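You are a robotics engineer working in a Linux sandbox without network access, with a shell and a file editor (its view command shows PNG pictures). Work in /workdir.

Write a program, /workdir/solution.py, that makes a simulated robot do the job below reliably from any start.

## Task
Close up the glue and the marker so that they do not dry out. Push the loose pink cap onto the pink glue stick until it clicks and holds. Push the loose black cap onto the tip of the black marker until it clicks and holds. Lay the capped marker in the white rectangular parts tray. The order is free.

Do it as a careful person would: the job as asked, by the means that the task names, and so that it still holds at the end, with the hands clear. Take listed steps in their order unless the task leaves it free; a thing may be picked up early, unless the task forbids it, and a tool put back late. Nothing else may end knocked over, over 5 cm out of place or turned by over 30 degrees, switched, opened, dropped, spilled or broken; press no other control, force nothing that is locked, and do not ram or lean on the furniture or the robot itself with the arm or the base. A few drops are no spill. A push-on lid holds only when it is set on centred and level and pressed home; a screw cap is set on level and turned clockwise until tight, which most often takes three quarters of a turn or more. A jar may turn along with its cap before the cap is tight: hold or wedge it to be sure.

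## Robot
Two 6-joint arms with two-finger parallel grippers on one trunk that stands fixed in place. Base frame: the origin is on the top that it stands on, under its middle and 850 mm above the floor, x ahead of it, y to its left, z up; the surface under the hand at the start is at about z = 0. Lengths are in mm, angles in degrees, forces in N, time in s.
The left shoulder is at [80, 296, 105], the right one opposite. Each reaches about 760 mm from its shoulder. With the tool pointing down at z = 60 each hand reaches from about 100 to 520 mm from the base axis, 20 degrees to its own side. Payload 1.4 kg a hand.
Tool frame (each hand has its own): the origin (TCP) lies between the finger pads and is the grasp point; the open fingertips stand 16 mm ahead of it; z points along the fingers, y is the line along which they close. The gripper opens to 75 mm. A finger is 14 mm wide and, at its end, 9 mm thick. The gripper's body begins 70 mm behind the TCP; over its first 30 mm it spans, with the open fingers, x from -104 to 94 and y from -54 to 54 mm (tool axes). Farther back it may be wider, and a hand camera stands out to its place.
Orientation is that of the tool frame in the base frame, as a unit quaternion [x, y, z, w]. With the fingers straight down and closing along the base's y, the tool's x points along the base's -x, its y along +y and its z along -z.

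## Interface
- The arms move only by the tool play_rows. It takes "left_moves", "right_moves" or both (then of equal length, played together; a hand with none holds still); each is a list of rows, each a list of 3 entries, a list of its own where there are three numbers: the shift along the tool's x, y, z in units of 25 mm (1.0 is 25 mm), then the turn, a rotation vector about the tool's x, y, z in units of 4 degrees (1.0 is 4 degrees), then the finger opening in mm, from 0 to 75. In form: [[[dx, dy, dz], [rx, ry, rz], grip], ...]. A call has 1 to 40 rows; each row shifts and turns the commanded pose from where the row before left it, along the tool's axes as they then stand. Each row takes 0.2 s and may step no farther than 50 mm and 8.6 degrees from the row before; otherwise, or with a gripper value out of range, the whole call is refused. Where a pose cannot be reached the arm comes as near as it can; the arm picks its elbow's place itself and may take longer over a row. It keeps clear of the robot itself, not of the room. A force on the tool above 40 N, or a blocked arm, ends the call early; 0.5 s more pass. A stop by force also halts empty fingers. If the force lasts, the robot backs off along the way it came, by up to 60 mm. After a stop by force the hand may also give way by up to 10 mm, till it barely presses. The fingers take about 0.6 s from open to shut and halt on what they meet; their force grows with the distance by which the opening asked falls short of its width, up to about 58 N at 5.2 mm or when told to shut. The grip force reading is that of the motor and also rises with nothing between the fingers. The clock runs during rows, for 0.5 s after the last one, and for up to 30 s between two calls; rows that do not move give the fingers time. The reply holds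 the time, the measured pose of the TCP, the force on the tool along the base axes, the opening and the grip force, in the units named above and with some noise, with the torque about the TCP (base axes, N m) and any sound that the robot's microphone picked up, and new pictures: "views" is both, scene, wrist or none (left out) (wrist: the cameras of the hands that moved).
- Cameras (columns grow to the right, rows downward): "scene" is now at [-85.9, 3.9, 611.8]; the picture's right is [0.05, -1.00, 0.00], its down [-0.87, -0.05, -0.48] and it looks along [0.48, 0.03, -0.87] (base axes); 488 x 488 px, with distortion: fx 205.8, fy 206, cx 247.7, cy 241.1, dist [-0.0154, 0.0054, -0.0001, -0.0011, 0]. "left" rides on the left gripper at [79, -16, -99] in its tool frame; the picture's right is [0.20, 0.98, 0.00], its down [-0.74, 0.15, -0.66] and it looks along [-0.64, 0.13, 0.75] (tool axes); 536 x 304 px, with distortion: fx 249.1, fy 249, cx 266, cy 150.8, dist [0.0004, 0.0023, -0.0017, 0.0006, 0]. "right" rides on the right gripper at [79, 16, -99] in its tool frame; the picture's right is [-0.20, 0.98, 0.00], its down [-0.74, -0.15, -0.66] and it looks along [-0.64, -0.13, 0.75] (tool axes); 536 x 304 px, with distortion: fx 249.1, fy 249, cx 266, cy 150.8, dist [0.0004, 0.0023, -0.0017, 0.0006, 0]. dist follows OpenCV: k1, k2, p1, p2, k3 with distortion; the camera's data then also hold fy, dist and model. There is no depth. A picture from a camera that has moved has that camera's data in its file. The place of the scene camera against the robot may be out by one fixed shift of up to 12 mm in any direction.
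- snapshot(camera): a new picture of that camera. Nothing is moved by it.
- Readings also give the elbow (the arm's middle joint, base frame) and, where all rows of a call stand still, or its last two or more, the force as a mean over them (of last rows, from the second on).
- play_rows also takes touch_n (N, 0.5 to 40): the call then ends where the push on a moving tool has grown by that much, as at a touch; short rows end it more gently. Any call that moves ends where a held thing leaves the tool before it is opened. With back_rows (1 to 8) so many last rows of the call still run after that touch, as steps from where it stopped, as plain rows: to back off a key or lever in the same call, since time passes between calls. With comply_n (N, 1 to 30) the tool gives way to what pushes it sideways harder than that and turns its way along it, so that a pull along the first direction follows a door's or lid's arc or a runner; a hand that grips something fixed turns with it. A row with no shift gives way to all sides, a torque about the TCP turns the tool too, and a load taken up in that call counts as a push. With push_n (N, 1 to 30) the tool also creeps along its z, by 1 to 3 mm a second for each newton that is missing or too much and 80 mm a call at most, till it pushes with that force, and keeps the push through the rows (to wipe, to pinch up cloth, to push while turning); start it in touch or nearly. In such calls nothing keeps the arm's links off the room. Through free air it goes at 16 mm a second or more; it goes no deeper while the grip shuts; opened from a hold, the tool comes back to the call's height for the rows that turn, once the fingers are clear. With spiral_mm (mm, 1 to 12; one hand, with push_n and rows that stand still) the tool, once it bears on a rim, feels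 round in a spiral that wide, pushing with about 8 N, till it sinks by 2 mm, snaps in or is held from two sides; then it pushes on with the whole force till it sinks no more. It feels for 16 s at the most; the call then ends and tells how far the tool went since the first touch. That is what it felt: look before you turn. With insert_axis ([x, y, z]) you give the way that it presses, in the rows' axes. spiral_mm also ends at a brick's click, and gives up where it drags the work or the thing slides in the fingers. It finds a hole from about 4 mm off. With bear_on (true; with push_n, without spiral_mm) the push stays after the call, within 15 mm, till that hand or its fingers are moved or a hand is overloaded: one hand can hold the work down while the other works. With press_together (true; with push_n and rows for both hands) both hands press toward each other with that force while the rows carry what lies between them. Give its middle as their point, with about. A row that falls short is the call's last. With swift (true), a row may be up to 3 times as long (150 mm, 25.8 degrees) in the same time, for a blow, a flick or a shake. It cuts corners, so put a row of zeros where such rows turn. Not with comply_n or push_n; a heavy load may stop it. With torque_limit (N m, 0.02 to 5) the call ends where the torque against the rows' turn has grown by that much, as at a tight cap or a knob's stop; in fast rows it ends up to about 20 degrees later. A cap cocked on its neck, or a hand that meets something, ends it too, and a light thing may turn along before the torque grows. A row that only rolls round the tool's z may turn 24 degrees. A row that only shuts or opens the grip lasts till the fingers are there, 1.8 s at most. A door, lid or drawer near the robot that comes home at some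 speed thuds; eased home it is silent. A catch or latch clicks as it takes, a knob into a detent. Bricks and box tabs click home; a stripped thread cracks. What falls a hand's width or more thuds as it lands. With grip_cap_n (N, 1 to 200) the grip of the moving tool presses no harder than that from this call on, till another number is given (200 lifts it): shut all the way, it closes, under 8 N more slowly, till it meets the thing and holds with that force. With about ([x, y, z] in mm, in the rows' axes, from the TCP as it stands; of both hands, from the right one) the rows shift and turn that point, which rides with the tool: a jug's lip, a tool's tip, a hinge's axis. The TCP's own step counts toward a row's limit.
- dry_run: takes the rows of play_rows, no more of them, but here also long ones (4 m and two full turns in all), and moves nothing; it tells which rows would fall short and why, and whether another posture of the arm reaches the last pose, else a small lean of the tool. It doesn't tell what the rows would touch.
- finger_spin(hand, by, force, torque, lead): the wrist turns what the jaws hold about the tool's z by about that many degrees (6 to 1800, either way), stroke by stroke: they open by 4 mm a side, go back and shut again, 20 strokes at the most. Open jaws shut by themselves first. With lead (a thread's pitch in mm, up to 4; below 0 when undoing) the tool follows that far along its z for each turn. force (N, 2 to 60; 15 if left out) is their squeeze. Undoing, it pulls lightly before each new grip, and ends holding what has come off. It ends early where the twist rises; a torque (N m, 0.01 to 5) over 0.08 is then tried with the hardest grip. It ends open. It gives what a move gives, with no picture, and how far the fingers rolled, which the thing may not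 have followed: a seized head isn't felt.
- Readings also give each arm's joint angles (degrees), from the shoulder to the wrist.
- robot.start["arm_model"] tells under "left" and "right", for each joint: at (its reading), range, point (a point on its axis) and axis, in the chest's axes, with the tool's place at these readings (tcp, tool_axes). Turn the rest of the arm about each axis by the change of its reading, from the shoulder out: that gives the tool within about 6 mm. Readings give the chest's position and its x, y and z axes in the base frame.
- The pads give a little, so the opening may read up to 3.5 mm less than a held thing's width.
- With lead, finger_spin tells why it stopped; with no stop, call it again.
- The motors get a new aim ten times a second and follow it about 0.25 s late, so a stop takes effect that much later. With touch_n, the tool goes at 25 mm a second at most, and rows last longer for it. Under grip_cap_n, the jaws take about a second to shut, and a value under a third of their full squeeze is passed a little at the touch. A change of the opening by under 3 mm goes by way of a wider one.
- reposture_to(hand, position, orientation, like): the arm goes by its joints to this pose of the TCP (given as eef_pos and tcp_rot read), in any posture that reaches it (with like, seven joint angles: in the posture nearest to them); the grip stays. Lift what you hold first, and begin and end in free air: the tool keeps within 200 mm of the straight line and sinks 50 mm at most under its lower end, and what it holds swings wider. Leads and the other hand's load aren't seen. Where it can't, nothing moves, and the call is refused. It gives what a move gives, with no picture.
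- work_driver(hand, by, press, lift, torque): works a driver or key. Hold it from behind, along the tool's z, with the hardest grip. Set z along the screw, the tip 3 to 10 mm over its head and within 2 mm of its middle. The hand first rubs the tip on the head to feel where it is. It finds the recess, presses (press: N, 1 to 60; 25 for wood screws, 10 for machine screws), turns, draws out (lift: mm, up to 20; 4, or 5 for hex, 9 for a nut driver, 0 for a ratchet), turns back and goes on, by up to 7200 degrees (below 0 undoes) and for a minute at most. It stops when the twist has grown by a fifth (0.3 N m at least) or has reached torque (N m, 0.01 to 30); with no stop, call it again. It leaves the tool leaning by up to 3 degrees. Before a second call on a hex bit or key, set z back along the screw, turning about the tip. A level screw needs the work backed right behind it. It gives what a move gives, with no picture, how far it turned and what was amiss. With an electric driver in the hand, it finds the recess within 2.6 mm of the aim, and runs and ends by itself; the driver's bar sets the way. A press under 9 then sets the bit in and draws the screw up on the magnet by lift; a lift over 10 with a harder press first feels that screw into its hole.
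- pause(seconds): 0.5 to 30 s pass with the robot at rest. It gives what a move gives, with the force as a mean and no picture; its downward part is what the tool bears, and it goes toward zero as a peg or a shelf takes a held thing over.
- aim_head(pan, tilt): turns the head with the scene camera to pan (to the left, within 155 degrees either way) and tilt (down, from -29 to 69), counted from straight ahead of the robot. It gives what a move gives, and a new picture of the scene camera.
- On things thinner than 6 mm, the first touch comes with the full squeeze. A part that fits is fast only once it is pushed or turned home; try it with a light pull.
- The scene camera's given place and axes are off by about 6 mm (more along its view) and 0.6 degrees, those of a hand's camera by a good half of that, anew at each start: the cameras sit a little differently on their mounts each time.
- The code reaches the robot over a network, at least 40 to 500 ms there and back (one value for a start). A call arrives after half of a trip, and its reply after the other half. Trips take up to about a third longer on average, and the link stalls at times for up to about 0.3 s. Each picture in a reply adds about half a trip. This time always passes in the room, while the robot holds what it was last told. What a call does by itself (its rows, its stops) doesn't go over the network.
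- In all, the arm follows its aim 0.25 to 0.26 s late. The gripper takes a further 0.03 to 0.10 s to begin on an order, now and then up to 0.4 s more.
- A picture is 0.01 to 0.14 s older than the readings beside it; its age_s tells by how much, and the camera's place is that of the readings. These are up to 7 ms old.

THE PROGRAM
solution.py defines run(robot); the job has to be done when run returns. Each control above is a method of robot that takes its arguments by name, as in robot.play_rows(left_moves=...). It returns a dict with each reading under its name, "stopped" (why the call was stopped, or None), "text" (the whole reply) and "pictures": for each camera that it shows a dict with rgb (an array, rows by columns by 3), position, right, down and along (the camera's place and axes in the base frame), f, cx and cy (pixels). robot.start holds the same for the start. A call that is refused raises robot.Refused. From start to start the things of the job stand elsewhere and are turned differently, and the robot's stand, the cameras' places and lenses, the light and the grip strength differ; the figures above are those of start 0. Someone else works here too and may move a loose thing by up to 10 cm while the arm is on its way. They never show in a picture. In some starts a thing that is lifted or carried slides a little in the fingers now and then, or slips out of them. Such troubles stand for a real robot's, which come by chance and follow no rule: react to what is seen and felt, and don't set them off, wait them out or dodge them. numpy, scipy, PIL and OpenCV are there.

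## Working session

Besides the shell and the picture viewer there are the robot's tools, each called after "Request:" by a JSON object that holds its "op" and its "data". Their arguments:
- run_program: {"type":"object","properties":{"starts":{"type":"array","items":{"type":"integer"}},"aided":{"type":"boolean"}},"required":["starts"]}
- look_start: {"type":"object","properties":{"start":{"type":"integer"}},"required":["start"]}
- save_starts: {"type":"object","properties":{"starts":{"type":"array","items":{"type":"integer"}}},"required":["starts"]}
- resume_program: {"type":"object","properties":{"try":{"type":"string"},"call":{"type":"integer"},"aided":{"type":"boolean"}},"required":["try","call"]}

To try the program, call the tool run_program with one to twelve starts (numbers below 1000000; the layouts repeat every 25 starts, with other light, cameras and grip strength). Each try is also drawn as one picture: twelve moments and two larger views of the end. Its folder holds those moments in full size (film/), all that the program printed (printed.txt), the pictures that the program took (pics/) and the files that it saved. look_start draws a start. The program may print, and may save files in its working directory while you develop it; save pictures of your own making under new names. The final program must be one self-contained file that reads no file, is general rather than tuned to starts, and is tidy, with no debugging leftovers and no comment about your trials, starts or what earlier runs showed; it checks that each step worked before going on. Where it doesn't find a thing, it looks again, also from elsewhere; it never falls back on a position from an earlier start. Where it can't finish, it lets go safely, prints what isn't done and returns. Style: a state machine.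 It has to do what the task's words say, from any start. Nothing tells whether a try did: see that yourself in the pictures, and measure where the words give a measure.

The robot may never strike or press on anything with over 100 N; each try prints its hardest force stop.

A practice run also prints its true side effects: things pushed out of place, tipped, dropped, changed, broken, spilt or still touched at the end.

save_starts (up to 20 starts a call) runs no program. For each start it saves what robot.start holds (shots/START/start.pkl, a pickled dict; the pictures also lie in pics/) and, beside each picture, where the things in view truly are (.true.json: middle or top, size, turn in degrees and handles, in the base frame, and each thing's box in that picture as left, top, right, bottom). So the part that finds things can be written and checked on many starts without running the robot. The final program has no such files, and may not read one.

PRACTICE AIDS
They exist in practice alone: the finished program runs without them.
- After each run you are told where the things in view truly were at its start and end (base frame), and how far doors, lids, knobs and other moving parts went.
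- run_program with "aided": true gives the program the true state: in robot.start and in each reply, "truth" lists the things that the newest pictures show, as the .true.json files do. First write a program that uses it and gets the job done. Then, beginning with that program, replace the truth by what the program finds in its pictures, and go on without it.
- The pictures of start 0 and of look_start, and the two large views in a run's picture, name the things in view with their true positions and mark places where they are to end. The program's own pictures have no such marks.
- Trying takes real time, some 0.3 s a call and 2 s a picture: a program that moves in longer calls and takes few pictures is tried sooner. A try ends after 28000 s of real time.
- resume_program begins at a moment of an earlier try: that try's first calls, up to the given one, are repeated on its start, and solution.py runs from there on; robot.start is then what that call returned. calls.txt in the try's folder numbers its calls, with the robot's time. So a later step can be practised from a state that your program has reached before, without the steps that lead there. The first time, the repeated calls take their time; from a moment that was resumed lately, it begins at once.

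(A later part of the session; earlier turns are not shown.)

```bash
cd /workdir; cp -r src bak/src_032; cat src/00_head.py src/50_arm.py src/55_rig.py src/70_skills.py
```

```text
"""Cap the glue stick and the marker, and lay the capped marker in the parts tray.

The head camera finds the things. The hand cameras then measure them against the fingers, by
fitting their outlines, and steer each grasp and each cap. Lengths are in mm, angles in degrees.
"""

import collections
import contextlib
import enum
import itertools
import re

import cv2
import numpy as np
from scipy.spatial import cKDTree
from scipy.spatial.transform import Rotation

# ---------------------------------------------------------------- arms

DOWN = np.diag([-1.0, 1.0, -1.0])
LINK = 55.0  # radius of the arm round its spine
STIFFNESS = np.array([300.0, 300.0, 300.0, 22.0, 12.0, 12.0])  # of the joints, N m per radian


def attitude(yaw, pitch=0.0, lean=0.0):
    """Fingers down, camera at the back as seen along yaw; pitch tips the fingers forward."""
    return about(Z, yaw) @ about(-Y, pitch) @ about(X, lean) @ DOWN


def spin(axis, radians):
    return Rotation.from_rotvec(np.outer(radians, axis))


def angle_about(axis, a, b):
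    return np.arctan2(np.cross(a, b) @ axis, dot(a, b) - (a @ axis) * (b @ axis))


class Chain:
    """Kinematics of one arm: a base joint, three parallel joints, a tilt and a roll."""

    def __init__(self, model, chest):
        used = [i for i, (low, high) in enumerate(model["range"]) if high > low]
        self.zero = np.array(model["at"], float)[used]
        self.range = np.array(model["range"], float)[used]
        self.points = np.array(model["point"], float)[used] + chest
        self.axes = unit(np.array(model["axis"], float)[used])
        u, _, vt = np.linalg.svd(np.array(model["tool_axes"], float).T)
        self.home = frame(u @ vt, np.array(model["tcp"]) + chest)
        self.base = self.points[0] * (1, 1, 0)
        self.crossing = self.points[4] - across(self.points[4] - self.points[5], self.axes[5])

    def _moves(self, angles):
        """How each link has moved from where the model shows it."""
        moves = [np.eye(4)]
        for point, axis, angle in zip(self.points, self.axes, np.transpose(angles - self.zero)):
            moves.append(moves[-1] @ pinned(about(axis, angle), point, point))
        return moves[1:]

    def pose(self, angles):
        return self._moves(angles)[-1] @ self.home

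    def spine(self, angles):
        """Points along the middle of the base, the upper arm, the forearm and the wrist."""
        _, shoulder, elbow, wrist, tilt, _ = map(carry, self._moves(angles), self.points)
        centres = [a + share * (b - a) for a, b in ((shoulder, elbow), (elbow, wrist))
                   for share in (0.25, 0.5, 0.75, 1.0)]
        return np.stack([0 * shoulder + self.base + 50 * Z, shoulder] + centres + [tilt], -2)

    def outreach(self, angles):
        """How far the wrist is out from the zone over the base where the arm loses its way."""
        moves = self._moves(angles)
        outward = moves[0][..., :3, :3] @ unit(across(self.crossing - self.base, Z))
        return dot(carry(moves[4], self.crossing) - self.base, outward) - 35

    def braced(self, pose, point, force):
        """The command under which the soft joints stay at pose and push with a force (N).

        The force and the point where it acts are given in the tool frame.
        """
        angles = self.solve(pose)[0][0]
        place, push = carry(pose, point), pose[:3, :3] @ force
        torques = [np.cross(move[:3, :3] @ axis, (place - carry(move, at)) / 1000) @ push
                   for move, axis, at in zip(self._moves(angles), self.axes, self.points)]
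        strained = angles + np.degrees(torques / STIFFNESS)
        return pose @ inverse(self.pose(angles)) @ self.pose(strained)

    def solve(self, poses):
        """Joint angles for each pose, and the degrees left to the nearest joint limit."""
        move = np.reshape(poses, (-1, 4, 4)) @ inverse(self.home)
        base, shoulder, elbow, wrist, _, _ = self.points
        up, side, _, _, tilt_axis, roll_axis = self.axes
        goal = carry(move, self.crossing)
        swing = angle_about(up, self.crossing - base, goal - base)
        goal = spin(up, -swing).apply(goal - base) + base
        rest = spin(up, -swing) * Rotation.from_matrix(move[:, :3, :3])
        pointing = rest.apply(roll_axis)
        sense = np.sign(np.cross(tilt_axis, roll_axis) @ side)
        tilt = sense * (np.arcsin((pointing @ side).clip(-1, 1)) - np.arcsin(roll_axis @ side))
        pitch = angle_about(side, spin(tilt_axis, tilt).apply(roll_axis), pointing)
        roll = angle_about(roll_axis, side,
                           (spin(tilt_axis, -tilt) * spin(side, -pitch) * rest).apply(side))
        span = goal - spin(side, pitch).apply(self.crossing - wrist) - shoulder
        upper, fore = elbow - shoulder, wrist - elbow
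        cosine = (dot(span, span) - upper @ upper - fore @ fore) / (2 * norm(upper) * norm(fore))
        bent = angle_about(side, upper, fore)
        bend = np.sign(bent) * np.arccos(cosine.clip(-1, 1)) - bent
        lift = angle_about(side, upper + spin(side, bend).apply(fore), span)
        angles = self.zero + np.degrees([swing, lift, bend, pitch - lift - bend, tilt, roll]).T
        middle = self.range.mean(1)
        angles = (angles - middle + 180) % 360 - 180 + middle
        room = np.minimum(angles - self.range[:, 0], self.range[:, 1] - angles).min(1)
        straight = np.degrees(np.arccos(cosine.clip(-1, 1))) - 60 * (cosine - 1).clip(0)
        return angles, np.min([room, straight - 15, self.outreach(angles) / 3], axis=0)


def hand_points(hand, opening):
    """Points on the outside of a hand, in its tool frame."""
    points = []
    for z in (17, 10, 2, -8, -20, -34, -48, -62):
        far = np.interp(z, (-62, -45, -20, 17), (-100, -60, -34, -8))
        thick = np.interp(z, (-50, -11, 17), (25, 9, 5))
        for x in np.linspace(7, far, int((7 - far) / 16) + 2):
            out = opening / 2 + thick * (1 if z > -12 else max(0.4, 1 + x / 100))
            points += [(x, s * y, z) for s in (1, -1) for y in (opening / 2, out)]
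    points += itertools.product(np.linspace(-104, 12, 7), np.linspace(-54, 54, 7), [-66])
    points += itertools.product(np.linspace(-104, 12, 4), np.linspace(-54, 54, 4), [-95])
    for x, y, z in itertools.product((62, 79, 96), (-18, 0, 18), (-84, -118)):
        points.append((x, y - 16 * SIDE[hand], z))
    points += itertools.product((0, 20, 40), [-16 * SIDE[hand]], (-104, -122))
    for angle, z in itertools.product(range(0, 360, 45), (-125, -160, -195)):
        points.append(heading(angle) * 36 + (-44, 0, z))
    return np.array(points, float)


HELD_BACK = 6.0  # the shortfall that shows the tool to have met something


class Setback(Exception):
    """A step did not work out."""


def line(start, goal, step=40.0, sweep=7.0):
    """Poses in even steps along the straight way from start to goal."""
    count = max(norm(goal[:3, 3] - start[:3, 3]) / step,
                norm(turn_vector(goal[:3, :3] @ start[:3, :3].T)) / sweep)
    count = int(count) + 1
    return [between(start, goal, (i + 1) / count) for i in range(count)]


class Rig:
    """The robot's arms and cameras, with what was last asked of them and last read."""

    def __init__(self, robot):
        self.robot, self.reply = robot, robot.start
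        chest = np.array(robot.start["chest position"], float)
        self.chains = {hand: Chain(robot.start["arm_model"][hand], chest) for hand in HANDS}
        self.command = {hand: self.tool(hand) for hand in HANDS}
        self.grip = {hand: min(self.opening(hand), 75.0) for hand in HANDS}
        self.mounts = dict.fromkeys(HANDS)
        self.errors = {hand: np.zeros(6) for hand in HANDS}
        self.clicked = False

    def tool(self, hand):
        return frame(Rotation.from_quat(self.reply[hand + "_tcp_rot"]).as_matrix(),
                     self.reply[hand + "_eef_pos"])

    def true_tool(self, hand):
        return erred(self.tool(hand), self.errors[hand])

    def opening(self, hand):
        return float(self.reply[hand + "_opening"])

    def _listen(self, reply):
        for sound in re.findall("snap|click|pop", reply.get("heard", "")):
            self.clicked = sound != "pop"
        return reply

    def view(self, camera):
        picture = self._listen(self.robot.snapshot(camera=camera))["pictures"][camera]
        if camera not in HANDS:
            return View(picture)
        return View(picture, camera, self.tool(camera), self.mounts[camera], self.opening(camera))

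    def play(self, paths):
        """Lead each hand through its poses; a hand with fewer waits at its last."""
        count = max(len(path) for path in paths.values())
        for first in range(0, count, 40):
            self.reply = self.robot.play_rows(**{
                hand + "_moves": [self._row(hand, path[min(i, len(path) - 1)])
                                  for i in range(first, min(first + 40, count))]
                for hand, path in paths.items()})
            self._listen(self.reply)
            if self.reply["stopped"] or "out of reach" in self.reply["text"]:
                self.command.update({hand: self.tool(hand) for hand in paths})
                raise Setback(f"a move ended early ({self.reply['stopped'] or 'out of reach'})")

    def _row(self, hand, pose):
        step = inverse(self.command[hand]) @ pose
        self.command[hand] = pose
        return [(step[:3, 3] / 25).tolist(), (turn_vector(step[:3, :3]) / 4).tolist(),
                float(self.grip[hand])]

    def move(self, hand, *poses, step=35.0):
        legs = zip((self.command[hand], *poses), poses)
        self.play({hand: [pose for start, goal in legs for pose in line(start, goal, step)]})

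    def set_grip(self, hand, opening):
        self.grip[hand] = opening
        self.play({hand: [self.command[hand]]})

    def aimed(self, hand, goal):
        """The command that brings the true tool to goal."""
        return self.command[hand] @ inverse(self.true_tool(hand)) @ goal

    def steer(self, hand, goal, within=1.0, step=12.0):
        """Bring the true tool to goal, making up for what the soft joints fall short.

        Where something holds the tool back, it is left there without pushing. Returns how far
        it fell short.
        """
        plain = self.aimed(hand, goal)
        for attempt in range(3):
            self.move(hand, self.aimed(hand, goal), step=step)
            miss = goal[:3, 3] - self.true_tool(hand)[:3, 3]
            if norm(miss) < within or (attempt and norm(miss) > HELD_BACK):
                break
        if norm(miss) > within + 1.2:
            self.move(hand, shifted(plain, -miss))
        return norm(miss)

    def lower(self, hand, depth):
        """Sink the tool in short steps by depth, or till the table holds it back."""
        heights = [self.tool(hand)[2, 3]]
        for _ in range(depth // 2):
            self.move(hand, shifted(self.command[hand], -2 * Z))
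            heights.append(self.tool(hand)[2, 3])
            if len(heights) > 2 and heights[-3] - heights[-1] < 1.3:
                self.move(hand, shifted(self.command[hand], 2 * Z))
                return


# ---------------------------------------------------------------- skills

OVER_BARE_TABLE = {hand: frame(attitude(-55 * SIDE[hand], 8), (276, 221 * SIDE[hand], 160))
                   for hand in HANDS}
ASIDE = {hand: frame(attitude(70 * SIDE[hand], 40), (130, 500 * SIDE[hand], 240)) for hand in HANDS}
PEERING = {hand: frame(attitude(-40 * SIDE[hand], 18), (230, 160 * SIDE[hand], 195))
           for hand in HANDS}

# The cameras that search the table, in turn, and where the hands go for it.
LOOKOUTS = ((["scene"], {}), (["scene"], PARK), (["scene"], ASIDE), (["scene", *HANDS], PEERING))
SURE = 0.6  # the merit of a find that ends the search
HOLLOW = {MARKER_CAP: 1.6, GLUE_CAP: 1.1}  # the hollowness between a closed and an open end

# How a cap is pressed, in turn: the force (N), and its tilt across and about the fingers' line.
PRESSINGS = [*itertools.product((5, 9, 13, 18), [0], [0]),
             *itertools.product([18], (0, 3, -3), (-4, -8, -4, 0, 4, 8, 4, 0))]


class Skills:
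    """What the hands can do with the things. Each skill checks itself and raises Setback."""

    def __init__(self, robot):
        self.rig = Rig(robot)
        self.things = {}
        self.planner = Planner(self.rig, self.things, Clutter())
        self.ways_out = {}  # for a hand at work, the pose to which it can back off
        self.misses = []  # look-alikes, and finds that a hand's camera did not bear out
        self.last_places = {}  # where each thing was last seen from close by, or held

    # -- seeing

    def calibrate(self):
        """Find each hand camera's place on its tool from pictures of its fingers."""
        rig = self.rig
        rig.play({hand: line(rig.command[hand], OVER_BARE_TABLE[hand]) for hand in HANDS})
        wide = {hand: rig.view(hand) for hand in HANDS}
        rig.grip.update(dict.fromkeys(HANDS, 25.0))
        rig.play({hand: [rig.command[hand]] for hand in HANDS})
        for hand in HANDS:
            rig.mounts[hand], support = calibrate_mount([wide[hand], rig.view(hand)])
        rig.grip.update(dict.fromkeys(HANDS, 75.0))
        rig.play({hand: line(rig.command[hand], PARK[hand]) for hand in HANDS})

    def _sight(self, camera):
        view = self.rig.view(camera)
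        hidden = view.covered(STAND, 18)
        for hand in HANDS:
            spine, points = self.planner.arm(hand, self.rig.tool(hand))
            if hand != camera:
                hidden |= view.covered(spine, LINK + 15)
            hidden |= view.covered(points, 8 if hand == camera else 14)
        return Sight(view, hidden)

    def _candidates(self, sight, shape):
        """Rated places of a thing in a picture, and its last place: likely, if that is hidden."""
        known, found = self.things.get(shape), []
        if known:
            hidden = sight.shows(sight.view.project(known.surface())).mean() < 0.7
            found.append((SURE + 0.1 if hidden else 0.4, known))
        for merit, thing in sight.find(shape):
            if merit > 0.15:
                merit += 0.15 * (thing.upright != (shape in (MARKER, CLOSED_MARKER)))
                merit += 0.1 * bool(known and known.matches(thing))
                merit -= 0.15 * sum(map(thing.matches, self.misses))
                strayed = norm(thing.middle - self.last_places.get(shape, thing.middle))
                found.append((merit - np.interp(strayed, (200, 550), (0, 0.35)), thing))
        return found

    def _settle(self, candidates, shapes):
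        """Give each shape its likeliest place that no other has. Returns their merits."""
        merits = {}
        for shape in shapes:
            self.things.pop(shape, None)
        for merit, thing in sorted(candidates, key=lambda entry: -entry[0]):
            if merit > 0.35 and thing.shape not in self.things and not self._taken(thing):
                self.things[thing.shape], merits[thing.shape] = thing, merit
< truncated lines 318-340 >
...reak
        if not self.misses and not unsure:
            self.misses += 3 * [thing for merit, thing in candidates
                                if thing.shape is not TRAY and not self._taken(thing)]

    def measure(self, hands, shapes, doubt):
        """Fit things to new pictures of these hands' cameras."""
        things = [self.things[shape] for shape in shapes]
        others = [thing for thing in self.planner.on_table() if thing not in things]
        fit = best_fit(list(map(self.rig.view, hands)), things, doubt, self.rig.errors, others)
        for i, thing in enumerate(things):
            if not any(fit.sees(hand, i) for hand in hands):
                if not thing.hand:
                    self.misses.append(self.things.pop(thing.shape))
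                raise Setback(f"the {thing.shape.name} is not where it was expected")
        self.rig.errors.update(fit.errors)
        self.things.update(zip(shapes, fit.things))
        self.last_places.update((thing.shape, thing.middle) for thing in fit.placed)
        return fit

    # -- moving

    def check_load(self, hand):
        load = self.planner.load(hand)
        if load:
            self.last_places[load.shape] = self.rig.tool(hand)[:3, 3] * (1, 1, 0)
            if abs(self.rig.opening(hand) - 2 * load.shape.radius) > 5:
                del self.things[load.shape]
                raise Setback(f"the {load.shape.name} is not in the {hand} hand")

    def travel(self, hand, goal):
        if np.allclose(self.rig.command[hand], goal):
            return
        route = self.planner.route(hand, goal)
        if route is None:
            raise Setback(f"the {hand} hand has no free way")
        self.rig.errors[hand] = np.zeros(6)
        self.rig.move(hand, *route)
        self.check_load(hand)

    def back_off(self, hand):
        if hand in self.ways_out:
            self.rig.move(hand, *self.ways_out.pop(hand), step=20)

    def park(self, hand):
        self.back_off(hand)
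        self.travel(hand, self.planner.rest(hand))

    def approach(self, hand, pose, shapes):
        """Bring the tool by sight to a pose that was planned for the first of these things."""
        rig, shape = self.rig, shapes[0]
        relative = inverse(self.things[shape].pose) @ pose
        self.park(OTHER[hand])
        self.travel(hand, pose @ LOOK)
        self.measure([hand], shapes, 30)
        self.ways_out[hand] = [rig.command[hand]]
        if rig.steer(hand, self.things[shape].pose @ relative @ NEAR, 2, 25) > HELD_BACK:
            raise Setback(f"something is in the way to the {shape.name}")
        self.measure([hand], shapes, 7)
        self.ways_out[hand].insert(0, rig.command[hand])
        rig.steer(hand, self.things[shape].pose @ relative)
        return relative

    def _watch(self, point, outward, reach):
        """Bring an empty hand's camera to face a point. Returns that hand, or None."""
        free = [hand for hand in HANDS if not self.planner.load(hand)]
        plans = {hand: self.planner.viewing(hand, point, outward, reach) for hand in free}
        hand = max(plans, key=lambda hand: plans[hand].margin)
        if plans[hand].margin < ENOUGH:
            return None
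        self.rig.grip[hand] = 75.0
        self.park(OTHER[hand])
        self.back_off(hand)
        self.travel(hand, plans[hand].pose @ BACK)
        self.ways_out[hand] = [self.rig.command[hand]]
        return hand

    def examine(self, shape):
        """See from close by how a cap stands or lies, and which of its ends is open.

        Returns False if no empty hand gets near it.
        """
        place = self.things[shape].middle * (1, 1, 0)
        hand = self._watch(place, Z, 185)
        if not hand:
            return False
        self.things[shape] = find_posture(self.rig.view(hand), shape, place)
        cap, = self.measure([hand], [shape], 30).things
        hollow = {}
        for height, outward in ((shape.length, cap.axis), (0.0, -cap.axis))[:2 - cap.upright]:
            hand = self._watch(cap.point(height), outward, 175)
            if hand:
                self.measure([hand], [shape], 30)
                self.rig.steer(hand, self.rig.command[hand] @ inverse(BACK), within=3, step=25)
                hollow[height] = self.measure([hand], [shape], 8).hollowness(height)
        if not any(hollow.values()):
            raise Setback(f"no end of the {shape.name} can be seen")
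        if (hollow.get(shape.length) or HOLLOW[shape]) > (hollow.get(0.0) or HOLLOW[shape]):
            self.things[shape] = self.things[shape].flipped()
        return True

    def pick(self, shape, hand, pose):
        rig = self.rig
        rig.grip[hand] = 2 * shape.radius + SLACK
        relative = self.approach(hand, shifted(pose, 4 * Z), [shape])
        for _ in range(3):
            thing, = self.measure([hand], [shape], 4).placed
            if norm((thing.pose @ relative - rig.true_tool(hand))[:3, 3]) < 2.5:
                break
            rig.steer(hand, thing.pose @ relative)
        rig.lower(hand, 4)
        if abs(pose[2, 1]) > 0.08:  # a leaning hand gets deeper once its lower finger has come in
            rig.set_grip(hand, 2 * shape.radius + 7)
            rig.lower(hand, 4)
        held = Thing(shape, inverse(rig.true_tool(hand)) @ thing.pose)
        rig.set_grip(hand, 0)
        pose = axis_frame(unit(across(held.axis, Y)), across(held.point(0), Y), -Z)
        self.things[shape] = Thing(shape, pose, hand)
        self.check_load(hand)
        self.back_off(hand)
        self.check_load(hand)
        self.measure([hand], [shape], 6)

    def let_go(self, hand, slack=SLACK):
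        """Open the fingers on a load that rests on something, and back off."""
        load = self.planner.load(hand)
        self.things[load.shape] = Thing(load.shape, self.rig.true_tool(hand) @ load.pose)
        self.rig.set_grip(hand, 2 * load.shape.radius + slack)
        self.back_off(hand)

    def lay_in_tray(self, hand, pose):
        self.approach(hand, shifted(pose, 4 * Z), [TRAY, CLOSED_MARKER])
        self.rig.lower(hand, 4)
        self.let_go(hand, SLACK / 2)
        marker = self.things[CLOSED_MARKER]
        middle = marker.middle * (1, 1, 0) + (Tray.FLOOR + marker.shape.radius) * Z
        self.things[CLOSED_MARKER] = lying(CLOSED_MARKER, middle, bearing(marker.axis))
        self.rig.set_grip(hand, 75)
        self.measure([hand], [CLOSED_MARKER, TRAY], 15)

    def set_down(self, hand, pose):
        """Lower the load to the table at a tool pose, and let go."""
        self.park(OTHER[hand])
        self.travel(hand, pose @ NEAR)
        self.ways_out[hand] = [pose @ NEAR, pose @ LOOK]
        self.rig.steer(hand, shifted(pose, 22 * Z), within=2)
        self.rig.move(hand, shifted(self.rig.command[hand], -8 * Z))
        self.rig.lower(hand, 38)
        self.let_go(hand)

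    def empty(self, hand):
        """Set down the hand's load, if it has one, and park it."""
        self.back_off(hand)
        if self.planner.load(hand):
            self.set_down(hand, self.planner.setting(hand).pose)
        self.park(hand)

    # -- capping

    def _cap_pose(self, closure, height):
        """The tool pose at which the cap is in line with its body, its mouth at this height."""
        cap, body = (self.placed(shape) for shape in closure[:2])
        tool = self.rig.true_tool(self.things[closure.cap].hand)
        return shifted(swung(tool, turn_between(cap.axis, body.axis), cap.point(0)),
                       body.point(height) - cap.point(0))

    def placed(self, shape):
        thing = self.things[shape]
        return Thing(shape, self.rig.true_tool(thing.hand) @ thing.pose) if thing.hand else thing

    def _mouth(self, closure):
        """The height of the cap's mouth along its body, its shift off the axis and its tilt."""
        cap, body = (self.placed(shape) for shape in closure[:2])
        shift = cap.point(0) - body.point(0)
        return shift @ body.axis, across(shift, body.axis), angle_between(cap.axis, body.axis)

    def _gauge(self, closure, doubt=4):
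        """Measure cap and body with both cameras. Returns how many of these four views are good."""
        for hand in HANDS:
            self.check_load(hand)
        fit = self.measure(HANDS, closure[:2], doubt)
        return sum(fit.sees(hand, i) for hand in HANDS for i in (0, 1))

    def _gauged_mouth(self, closure):
        if self._gauge(closure) < 4 and self._gauge(closure, 12) < 3:
            raise Setback(f"the {closure.cap.name} is not seen from both sides")
        return self._mouth(closure)

    def meet(self, closure, poses):
        """Bring the hands to their poses, and the cap nearer till both cameras see both things."""
        rig, hand, tip = self.rig, self.things[closure.cap].hand, closure.body.length
        if not self.things[closure.body].hand:
            rig.grip[OTHER[hand]] = 75.0
        self.park("left")
        for side in ("right", "left"):
            self.travel(side, poses[side])
        self.ways_out[hand], doubt = [poses[hand]], 45
        for gap in (26, 16, 12, 8, 8, 8, 8):
            views = self._gauge(closure, doubt)
            if views == 4:
                return
            if views == 3:
                doubt = 20
            elif doubt > 20:
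                rig.errors.update({side: np.zeros(6) for side in HANDS})
            rig.steer(hand, self._cap_pose(closure, tip + gap), step=8)
        raise Setback(f"the {closure.cap.name} is not seen from both sides")

    def _check_room(self, closure):
        """Make sure that the hands will not touch, as they do once a load has slid too far."""
        rig, hand = self.rig, self.things[closure.cap].hand
        poses = {hand: self._cap_pose(closure, closure.seat),
                 OTHER[hand]: rig.true_tool(OTHER[hand])}
        pair = Pair(rig, {side: rig.opening(side) for side in HANDS})
        if pair.clearance({side: pose[None] for side, pose in poses.items()}) < 6:
            raise Setback("the hands are in each other's way")

    def _line_up(self, closure, aim, play):
        """Steer the cap by sight till it is in line with its body, its mouth at a height."""
        for _ in range(5):
            self._check_room(closure)
            self.rig.steer(self.things[closure.cap].hand, self._cap_pose(closure, aim), 0.7, 6)
            height, off, tilt = self._gauged_mouth(closure)
            if abs(height - aim) < 3 and norm(off) < play and tilt < 3 + play:
                return
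        if abs(height - aim) > 4 or norm(off) > 2 * play:
            raise Setback(f"the {closure.cap.name} does not line up")

    def _nudge(self, closure, height, lead):
        hand = self.things[closure.cap].hand
        self.rig.move(hand, self.rig.aimed(hand, shifted(self._cap_pose(closure, height), lead)))

    def _creep(self, closure, aim, lead=0 * Z):
        """Slide the cap, led off the axis by a shift, in short steps to a height or to a jam."""
        asked = self._mouth(closure)[0]
        for _ in range(20):
            height, off, _ = self._mouth(closure)
            if height < aim + 1 or height > asked + 4.5:
                break
            step = 0 if norm(off - lead) > closure.play and 1 < height - closure.gate < 3 else 2
            self._nudge(closure, height - step, lead)
            asked -= step
        return self._gauged_mouth(closure)[0]

    def slide_on(self, closure):
        """Bring the cap in line with its body and slide it on, nearly to its seat.

        A cap that catches on the neck's end is drawn back and led the other way next time. On a
        body that is held, and so cannot topple, it is first edged toward the middle.
        """
        hand, tip, past = self.things[closure.cap].hand, closure.body.length, closure.gate - 2.5
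        self.ways_out[hand] = [self.rig.aimed(hand, self._cap_pose(closure, tip + STAND_OFF))]
        self.rig.clicked, lead = False, 0 * Z
        self._line_up(closure, tip + 14, 3.0)
        for _ in range(5):
            self._line_up(closure, tip + 6, 1.5)
            if self._creep(closure, closure.gate + 4) > closure.gate + 7.5:
                break
            height = self._creep(closure, closure.gate - 6, lead)
            miss = self._mouth(closure)[1]
            for _ in range(4 * bool(self.things[closure.body].hand)):
                if height > past:
                    self._nudge(closure, height - 0.5, -0.4 * self._mouth(closure)[1])
                    height = self._gauged_mouth(closure)[0]
            if height <= past:
                self._creep(closure, closure.seat + 4)
                if self.rig.clicked or self._mouth(closure)[2] < 7:
                    return
            lead = (0.5 * lead - 0.7 * miss).clip(-2, 2)
        raise Setback(f"the {closure.cap.name} does not go on")

    def _ease(self, goals, rows=5):
        self.rig.play({hand: [between(self.rig.command[hand], goal, (i + 1) / rows)
                              for i in range(rows)] for hand, goal in goals.items()})

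    def press_home(self, closure):
        """Press ever harder, then rock the cap too, till it clicks. See that it stays home."""
        rig, cap, body = self.rig, self.things[closure.cap], self.things[closure.body]
        seated = {cap.hand: rig.aimed(cap.hand, self._cap_pose(closure, closure.seat))}
        pushes = {cap.hand: (cap.point(0), -cap.axis)}
        if body.hand:
            seated[body.hand] = rig.command[body.hand]
            pushes[body.hand] = (body.point(closure.seat), body.axis)

        def push(force, sway, nod):
            rot = about(np.cross(Y, cap.axis), sway) @ about(Y, nod)
            poses = {**seated, cap.hand: seated[cap.hand] @ pinned(rot, cap.point(0), cap.point(0))}
            self._ease({hand: rig.chains[hand].braced(poses[hand], point, force * way)
                        for hand, (point, way) in pushes.items()})
            for hand in pushes:
                self.check_load(hand)

        for force, *tilt in PRESSINGS:
            if not rig.clicked:
                push(force, *tilt)
            if rig.clicked:
                break
        push(1, *tilt)
        if self._gauged_mouth(closure)[0] > closure.seat + 4 or not rig.clicked:
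            raise Setback(f"the {closure.cap.name} does not click and hold")

    def hand_over(self, closure):
        """Leave the capped thing where it stands or in one hand, and back off with the other."""
        cap, body = self.things.pop(closure.cap), self.things.pop(closure.body)
        closed, giver = Thing(closure.closed, body.pose, body.hand), cap.hand
        if body.hand and closure is GLUE_CLOSURE:
            closed = Thing(closure.closed, cap.pose @ offset(-closure.seat * Z), cap.hand)
            giver = body.hand
        self.things[closure.closed] = closed
        self.ways_out[giver] = [self.rig.command[giver] @ BACK]
        self.rig.set_grip(giver, 2 * closure.body.radius + SLACK)
        self.park(giver)
```

```bash
cd /workdir; cat src/80_job.py; cat dev/build.py
```

```text
# ---------------------------------------------------------------- the job

State = enum.Enum("State", "PREPARE SURVEY CHOOSE EXAMINE PICK SET_DOWN MEET SLIDE_ON PRESS "
                           "HAND_OVER LAY RECOVER GIVE_UP DONE")
MOST_RECOVERIES = 24  # for each of the two closures


class Job:
    """The state machine. Each state is the method of its name, which returns the next state."""

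    def __init__(self, robot):
        self.skills = Skills(robot)
        self.things, self.planner = self.skills.things, self.skills.planner
        self.closures = [MARKER_CLOSURE, GLUE_CLOSURE]  # those not given up
        self.closed = []  # those that clicked and held
        self.laid = False  # whether a hand's camera saw the marker lie in the tray
        self.examined = {}  # the caps on the table of which it is known how they stand or lie
        self.inspected = False  # whether nothing was handled since the last survey
        self.recoveries = self.attempts = 0  # attempts: at capping, since the last pick
        self.closure = self.shape = self.hand = self.pose = self.taker = None  # the work in hand

    def run(self):
        state = State.PREPARE
        while state is not State.DONE:
            try:
                state = getattr(self, state.name.lower())()
            except (Setback, self.skills.rig.robot.Refused, np.linalg.LinAlgError) as why:
                print(f"{state.name}: {why}")
                self.planner.note_failure()
                state = State.RECOVER
            if state is State.RECOVER:
                self.recoveries += 1
                if self.recoveries > MOST_RECOVERIES:
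                    state = State.GIVE_UP

    def prepare(self):
        self.skills.calibrate()
        return State.SURVEY

    def survey(self):
        shapes = [TRAY]
        for closure in (MARKER_CLOSURE, GLUE_CLOSURE):
            shapes += [closure.closed] if closure in self.closed else closure[:2]
        shapes = [s for s in shapes if s not in self.things or not self.things[s].hand]
        self.skills.survey(shapes)
        for cap in (MARKER_CAP, GLUE_CAP):
            known, found = self.examined.pop(cap, None), self.things.get(cap)
            if known and found and norm(found.middle - known.middle) < 25:
                self.examined[cap] = self.things[cap] = known
            elif found and found.upright and not self.recoveries:
                self.examined[cap] = found
        if GLUE in self.things and self.things[GLUE].upright and not self.things[GLUE].hand:
            self.planner.homes[CLOSED_GLUE] = self.things[GLUE].point(0)
        self.inspected = True
        return State.CHOOSE

    def _spare_in_tray(self):
        pose = inverse(self.things[TRAY].pose) @ self.things[CLOSED_MARKER].pose
        return Tray.spare(Thing(CLOSED_MARKER, pose))

    def _free(self, first="left"):
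        return [hand for hand in (first, OTHER[first]) if not self.planner.load(hand)]

    def _tray_hand(self):
        return "left" if self.things[TRAY].middle[1] > 0 else "right"

    def choose(self):
        for self.closure in self.closures:
            shapes = [self.closure.closed] if self.closure in self.closed else self.closure[:2]
            for shape in [*shapes, TRAY][:len(shapes) + (CLOSED_MARKER in shapes)]:
                if shape not in self.things:
                    return self._clear_view(shape)
            if self.closure not in self.closed:
                return self._gather()
            thing = self.things[self.closure.closed]
            if thing.hand:
                self.hand, self.taker = thing.hand, None
                return State.LAY if thing.shape is CLOSED_MARKER else State.SET_DOWN
            if thing.shape is CLOSED_MARKER and self._spare_in_tray() < (-12 if self.laid else -2):
                self.laid = False
                return self._fetch([thing], self._free(self._tray_hand()))
            if thing.shape is CLOSED_GLUE and not thing.upright:
                return self._fetch([thing], self._free())
        return State.DONE if self.inspected else State.RECOVER

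    def _clear_view(self, shape):
        """With a thing not found, empty the hands, so that both can go out of the way."""
        for hand in HANDS:
            if self.planner.load(hand):
                self.hand = self.taker = hand
                return State.SET_DOWN
        self.recoveries += 3
        raise Setback(f"the {shape.name} is nowhere to be seen")

    def _gather(self):
        """Get the cap in hand, and its body too, unless that is a glue stick that stands."""
        body, cap = self.things[self.closure.body], self.things[self.closure.cap]
        if not cap.hand and cap.shape not in self.examined:
            return State.EXAMINE
        if not cap.hand and not cap.upright:
            return self._fetch([cap], self._free("right"))
        for load in (cap, body):
            if load.hand and misgrip(load) > 6:
                self.hand = self.taker = load.hand
                return State.SET_DOWN
        if body.shape is GLUE and body.upright and not body.hand:
            if cap.hand:
                return State.MEET
            hands = list(filter(self.planner.reaches_stick, self._free("right")))
            return self._fetch([cap], hands) if hands else self._relocate(body, "right")
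        parts = [thing for thing in (body, cap) if not thing.hand]
        return self._fetch(parts, self._free()) if parts else State.MEET

    def _fetch(self, things, hands):
        """Share the things out among these hands. One that is awkward is first set elsewhere."""
        options = []
        for order in itertools.permutations(hands, len(things)):
            options.append([(self.planner.grasp(thing, hand), thing, hand)
                            for thing, hand in zip(things, order)])
            if min(plan.margin for plan, _, _ in options[-1]) > ENOUGH:
                return self._begin_pick(*options[-1][0])
        _, thing, taker = min(options[0], key=lambda entry: entry[0].margin)
        others = [entry for option in options for entry in option if entry[1] is not thing]
        return self._relocate(thing, taker, others)

    def _relocate(self, thing, taker, others=()):
        """Take up a thing anyhow, to set it down for the taker. Failing that, clear the way."""
        free = self._free()
        plan, hand = max(((self.planner.grasp(thing, hand, usable=False), hand) for hand in free),
                         key=lambda entry: entry[0].margin)
        others = [entry for entry in others
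                  if entry[0].margin > ENOUGH and thing.distance(entry[1].middle) < 130]
        if plan.margin > ENOUGH or (plan.margin > 0 and not others):
            return self._begin_pick(plan, thing, hand, taker)
        if others:
            return self._begin_pick(*others[0])
        if len(free) == 1:
            self.hand = self.taker = OTHER[free[0]]
            return State.SET_DOWN
        raise Setback(f"no hand can grasp the {thing.shape.name}")

    def _begin_pick(self, plan, thing, hand, taker=None):
        self.pose, self.shape, self.hand, self.taker = plan.pose, thing.shape, hand, taker
        return State.PICK

    def examine(self):
        cap = self.closure.cap
        if self.skills.examine(cap):
            self.examined[cap] = self.things[cap]
            return State.CHOOSE
        if len(self._free()) < 2:
            return self._clear_view(cap)
        self.skills.misses.append(self.things.pop(cap))
        raise Setback(f"the {cap.name} cannot be seen from close by")

    def pick(self):
        self.inspected, self.attempts = False, 0
        self.examined.pop(self.shape, None)
        self.skills.pick(self.shape, self.hand, self.pose)
        return State.SET_DOWN if self.taker else State.CHOOSE

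    def set_down(self):
        load = self.planner.load(self.hand)
        plan = self.planner.setting(self.hand, self.taker)
        if plan.margin < 0:
            raise Setback(f"there is no place for the {load.shape.name}")
        self.skills.set_down(self.hand, plan.pose)
        return State.RECOVER

    def meet(self):
        """With no room to meet, or after two attempts, a load is set down to be taken anew."""
        cap, body = self.things[self.closure.cap], self.things[self.closure.body]
        self.inspected, self.attempts = False, self.attempts + 1
        plan = self.planner.meeting(self.closure)
        if plan.margin > ENOUGH and self.attempts <= 2:
            self.skills.meet(self.closure, plan.pose)
            return State.SLIDE_ON
        awkward = body.hand and misgrip(body) > (0 if plan.margin > ENOUGH else misgrip(cap))
        self.hand = self.taker = (body if awkward else cap).hand
        return State.SET_DOWN

    def slide_on(self):
        self.skills.slide_on(self.closure)
        return State.PRESS

    def press(self):
        self.skills.press_home(self.closure)
        return State.HAND_OVER

    def hand_over(self):
        self.closed.append(self.closure)
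        self.skills.hand_over(self.closure)
        return State.CHOOSE

    def lay(self):
        self.inspected = False
        self.taker = self._tray_hand()
        plan = self.planner.laying(self.hand)
        if plan.margin < ENOUGH:
            return State.SET_DOWN
        self.skills.lay_in_tray(self.hand, plan.pose)
        self.laid = self._spare_in_tray() > -2
        return State.CHOOSE

    def recover(self):
        for hand in sorted(HANDS, key=lambda hand: hand not in self.skills.ways_out):
            self.skills.check_load(hand)
            if not self.planner.load(hand):
                self.skills.rig.grip[hand] = max(self.skills.rig.grip[hand], 40)
            self.skills.park(hand)
        calibrated = all(mount is not None for mount in self.skills.rig.mounts.values())
        return State.SURVEY if calibrated else State.PREPARE

    def give_up(self):
        """Set down what the hands hold, say what is left undone and go on to the rest."""
        closure = self.closure if self.closure in self.closures else self.closures[0]
        self.closures.remove(closure)
        self.recoveries = 1
        if closure not in self.closed:
            print(f"Not done: the {closure.cap.name} is not on the {closure.body.name}.")
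        if closure is MARKER_CLOSURE:
            print("Not done: the capped marker was not seen to lie in the tray.")
        elif closure in self.closed:
            print("Not done: the capped glue stick was not seen to stand on the table.")
        for hand in HANDS:
            with contextlib.suppress(Setback, self.skills.rig.robot.Refused):
                self.skills.empty(hand)
        return State.SURVEY if self.closures else State.DONE


def run(robot):
    Job(robot).run()
import sys, glob
files = sorted(glob.glob('/workdir/src/*.py')) + ['/workdir/dev/%s.py' % a for a in sys.argv[1:]]
open('/workdir/solution.py', 'w').write(''.join(open(f).read() for f in files).rstrip('\n') + '\n')
```

```bash
cd /workdir/dev; python build.py dbg; cat dbg.py | head -80; python -c "import ast;ast.parse(open('/workdir/solution.py').read())"
```

```text
import pickle, time
np.set_printoptions(precision=2, suppress=True, linewidth=200)
def drawfit(F, v, s=2, size=(200, 170), gamma=0.8, label=''):
    view = F.views[v]; allp = []
    for (vv, t), (points, edges, normals, w) in F.found.items():
        if vv != v or not len(points): continue
        px = view.project(carry(F.placed[t].pose, points), F._eye(F.tools, v))
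        good = (np.abs(((px-edges)*normals).sum(1)) < 1.1) & (w > .2)
        allp += list(zip(px, good))
    P = np.array([a[0] for a in allp]) if allp else np.array([[268, 152.]])
    c = ((P.min(0)+P.max(0))/2).clip(0, view.size)
    wh = np.array(size).astype(int)
    o = np.round(c-wh/2).astype(int)
    im = cv2.copyMakeBorder((255*(view.rgb[..., ::-1]/255)**gamma).astype(np.uint8), 300, 300, 300, 300, 0)[o[1]+300:o[1]+300+wh[1], o[0]+300:o[0]+300+wh[0]]
    im = cv2.resize(im, None, fx=s, fy=s, interpolation=cv2.INTER_CUBIC)
    for p, g in allp:
        cv2.circle(im, tuple(int(round(a)) for a in (p-o+.5)*s-.5), 1, (0, 255, 0) if g else (255, 0, 0), -1)
    cv2.putText(im, label, (3, 14), 0, 0.5, (0, 255, 255), 1)
    return im
def truth(r, name):
    for th in r.get('truth', []):
        if th['name'] == name: return th
FITS = []
_fit_init = Fit.__init__
def _logged(self, views, things, doubt, errors, *a, **k):
    t0 = time.time()
    errors0 = {h: e.copy() for h, e in errors.items()}
    _fit_init(self, views, things, doubt, errors, *a, **k)
    n = len(FITS); FITS.append(0)
    print('  fit', n, [t.shape.name for t in things], doubt, ' '.join('%s%d:%.2f/%d' % (h[0], t, s, self.count[h, t]) for (h, t), s in self.support.items()),
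          ' '.join('%s%s' % (h[0], e.round(1)) for h, e in self.errors.items()), '%.1fs' % (time.time()-t0))
    for v in range(len(views)):
        cv2.imwrite('fit%03d%s.png' % (n, views[v].hand[0]), drawfit(self, v, label='%d %s' % (n, views[v].hand)))
    pickle.dump(dict(views=[dict(rgb=v.rgb.astype(np.uint8), f=v.focus[0], fy=v.focus[1], cx=v.centre[0], cy=v.centre[1], dist=v.dist, position=v.pose[:3, 3], right=v.pose[:3, 0], down=v.pose[:3, 1], along=v.pose[:3, 2], hand=v.hand, tool=v.tool, mount=v.mount, opening=v.opening) for v in views],
                     things=[(t.shape.name, t.pose, t.hand) for t in things], doubt=doubt, errors=errors0, out=[(t.shape.name, t.pose, t.hand) for t in self.things], out_errors=self.errors,
                     others=[(t.shape.name, t.pose, t.hand) for t in self.others]), open('fit%03d.pkl' % n, 'wb'))
Fit.__init__ = _logged
LOG = []; LIMIT = [1100]
_play = Rig.play
def _play_logged(self, paths, *a, **k):
    try: _play(self, paths, *a, **k)
    finally:
        r = {key: v for key, v in self.reply.items() if key != 'pictures'}
        LOG.append((r, {h: p.copy() for h, p in self.command.items()}, list(paths)))
        pickle.dump(LOG, open('log.pkl', 'wb'))
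        extra = [l for l in r['text'].split('\n') if not l.startswith(('left', 'right', 'chest', 'head', 'time_s', 'stops so far', 'stopped in'))]
        if r['time_s'] > LIMIT[0]: raise SystemExit
        if extra or r['stopped']: print('  !', r['time_s'], r['stopped'], extra)
Rig.play = _play_logged
def _after(cls, name, note):
    f = getattr(cls, name)
    def g(self, *a, **k):
        out = f(self, *a, **k); note(self, out, *a, **k); return out
    setattr(cls, name, g)
def _before(cls, name, note):
    f = getattr(cls, name)
    def g(self, *a, **k):
        note(self, *a, **k); return f(self, *a, **k)
    setattr(cls, name, g)
for _s in State:
    if _s is not State.DONE: _before(Job, _s.name.lower(), lambda self, n=_s.name: print(n))
CAM = ['']
_before(Skills, '_sight', lambda self, c: CAM.__setitem__(0, c))
_after(Skills, '_settle', lambda self, m, *a: print("  found", CAM[0], [(t.shape.name, round(float(m[s]), 2), t.middle.round().tolist(), t.axis.round(1).tolist()) for s, t in self.things.items() if s in m]))
_after(Planner, 'grasp', lambda self, p, t, h, usable=True: print('  plan' if usable else '  anyhow', round(float(p.margin), 2), t.shape.name, h[0], 's%d' % slant(t, p.pose)))
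_after(Planner, 'setting', lambda self, p, h, *a: print('  plan', round(float(p.margin), 2), p.pose[:3, 3].round(), 'tilt', angle_between((p.pose @ self.load(h).pose)[:3, 2], Z).round(), 's%d' % slant(self.load(h), np.eye(4))))
_after(Planner, 'laying', lambda self, p, h: print('  plan', round(float(p.margin), 2), p.pose[:3, 3].round()))
_after(Planner, 'meeting', lambda self, p, c, **k: print('  reach' if k else '  plan', round(float(p.margin), 2), [q[:3, 3].round() for q in p.pose.values()], [round(float(slant(self.things[s], np.eye(4)))) for s in c[:2] if self.things[s].hand]))
def _m(self, c):
    m = self._mouth(c); return np.round([m[0], norm(m[1]), m[2]], 1)
_after(Skills, '_gauge', lambda self, n, c, *a: print('  mouth', _m(self, c)))
_after(Skills, '_nudge', lambda self, n, c, *a: print('  creep', *_m(self, c)[:2]))
_after(Skills, '_ease', lambda self, n, g: print('  press', self.rig.clicked, [self.rig.reply[h + '_wrist_force'] for h in g]))
_after(Fit, 'hollowness', lambda self, v, h: print('  hollow', len(FITS) - 1, h, round(v or 0, 2)))
_after(Job, 'lay', lambda self, s: s is State.CHOOSE and print('  spare', round(float(self._spare_in_tray()), 1)))
_after(Job, 'run', lambda self, _: print('end', 'DONE' if len(self.closures) == 2 else 'FAILED', 't%d' % self.skills.rig.reply['time_s']))
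_after(Rig, 'steer', lambda self, m, *a, **k: m > 4.5 and print('  short', round(float(m), 1)))
_lower = Rig.lower
def _lower_logged(self, hand, depth):
```

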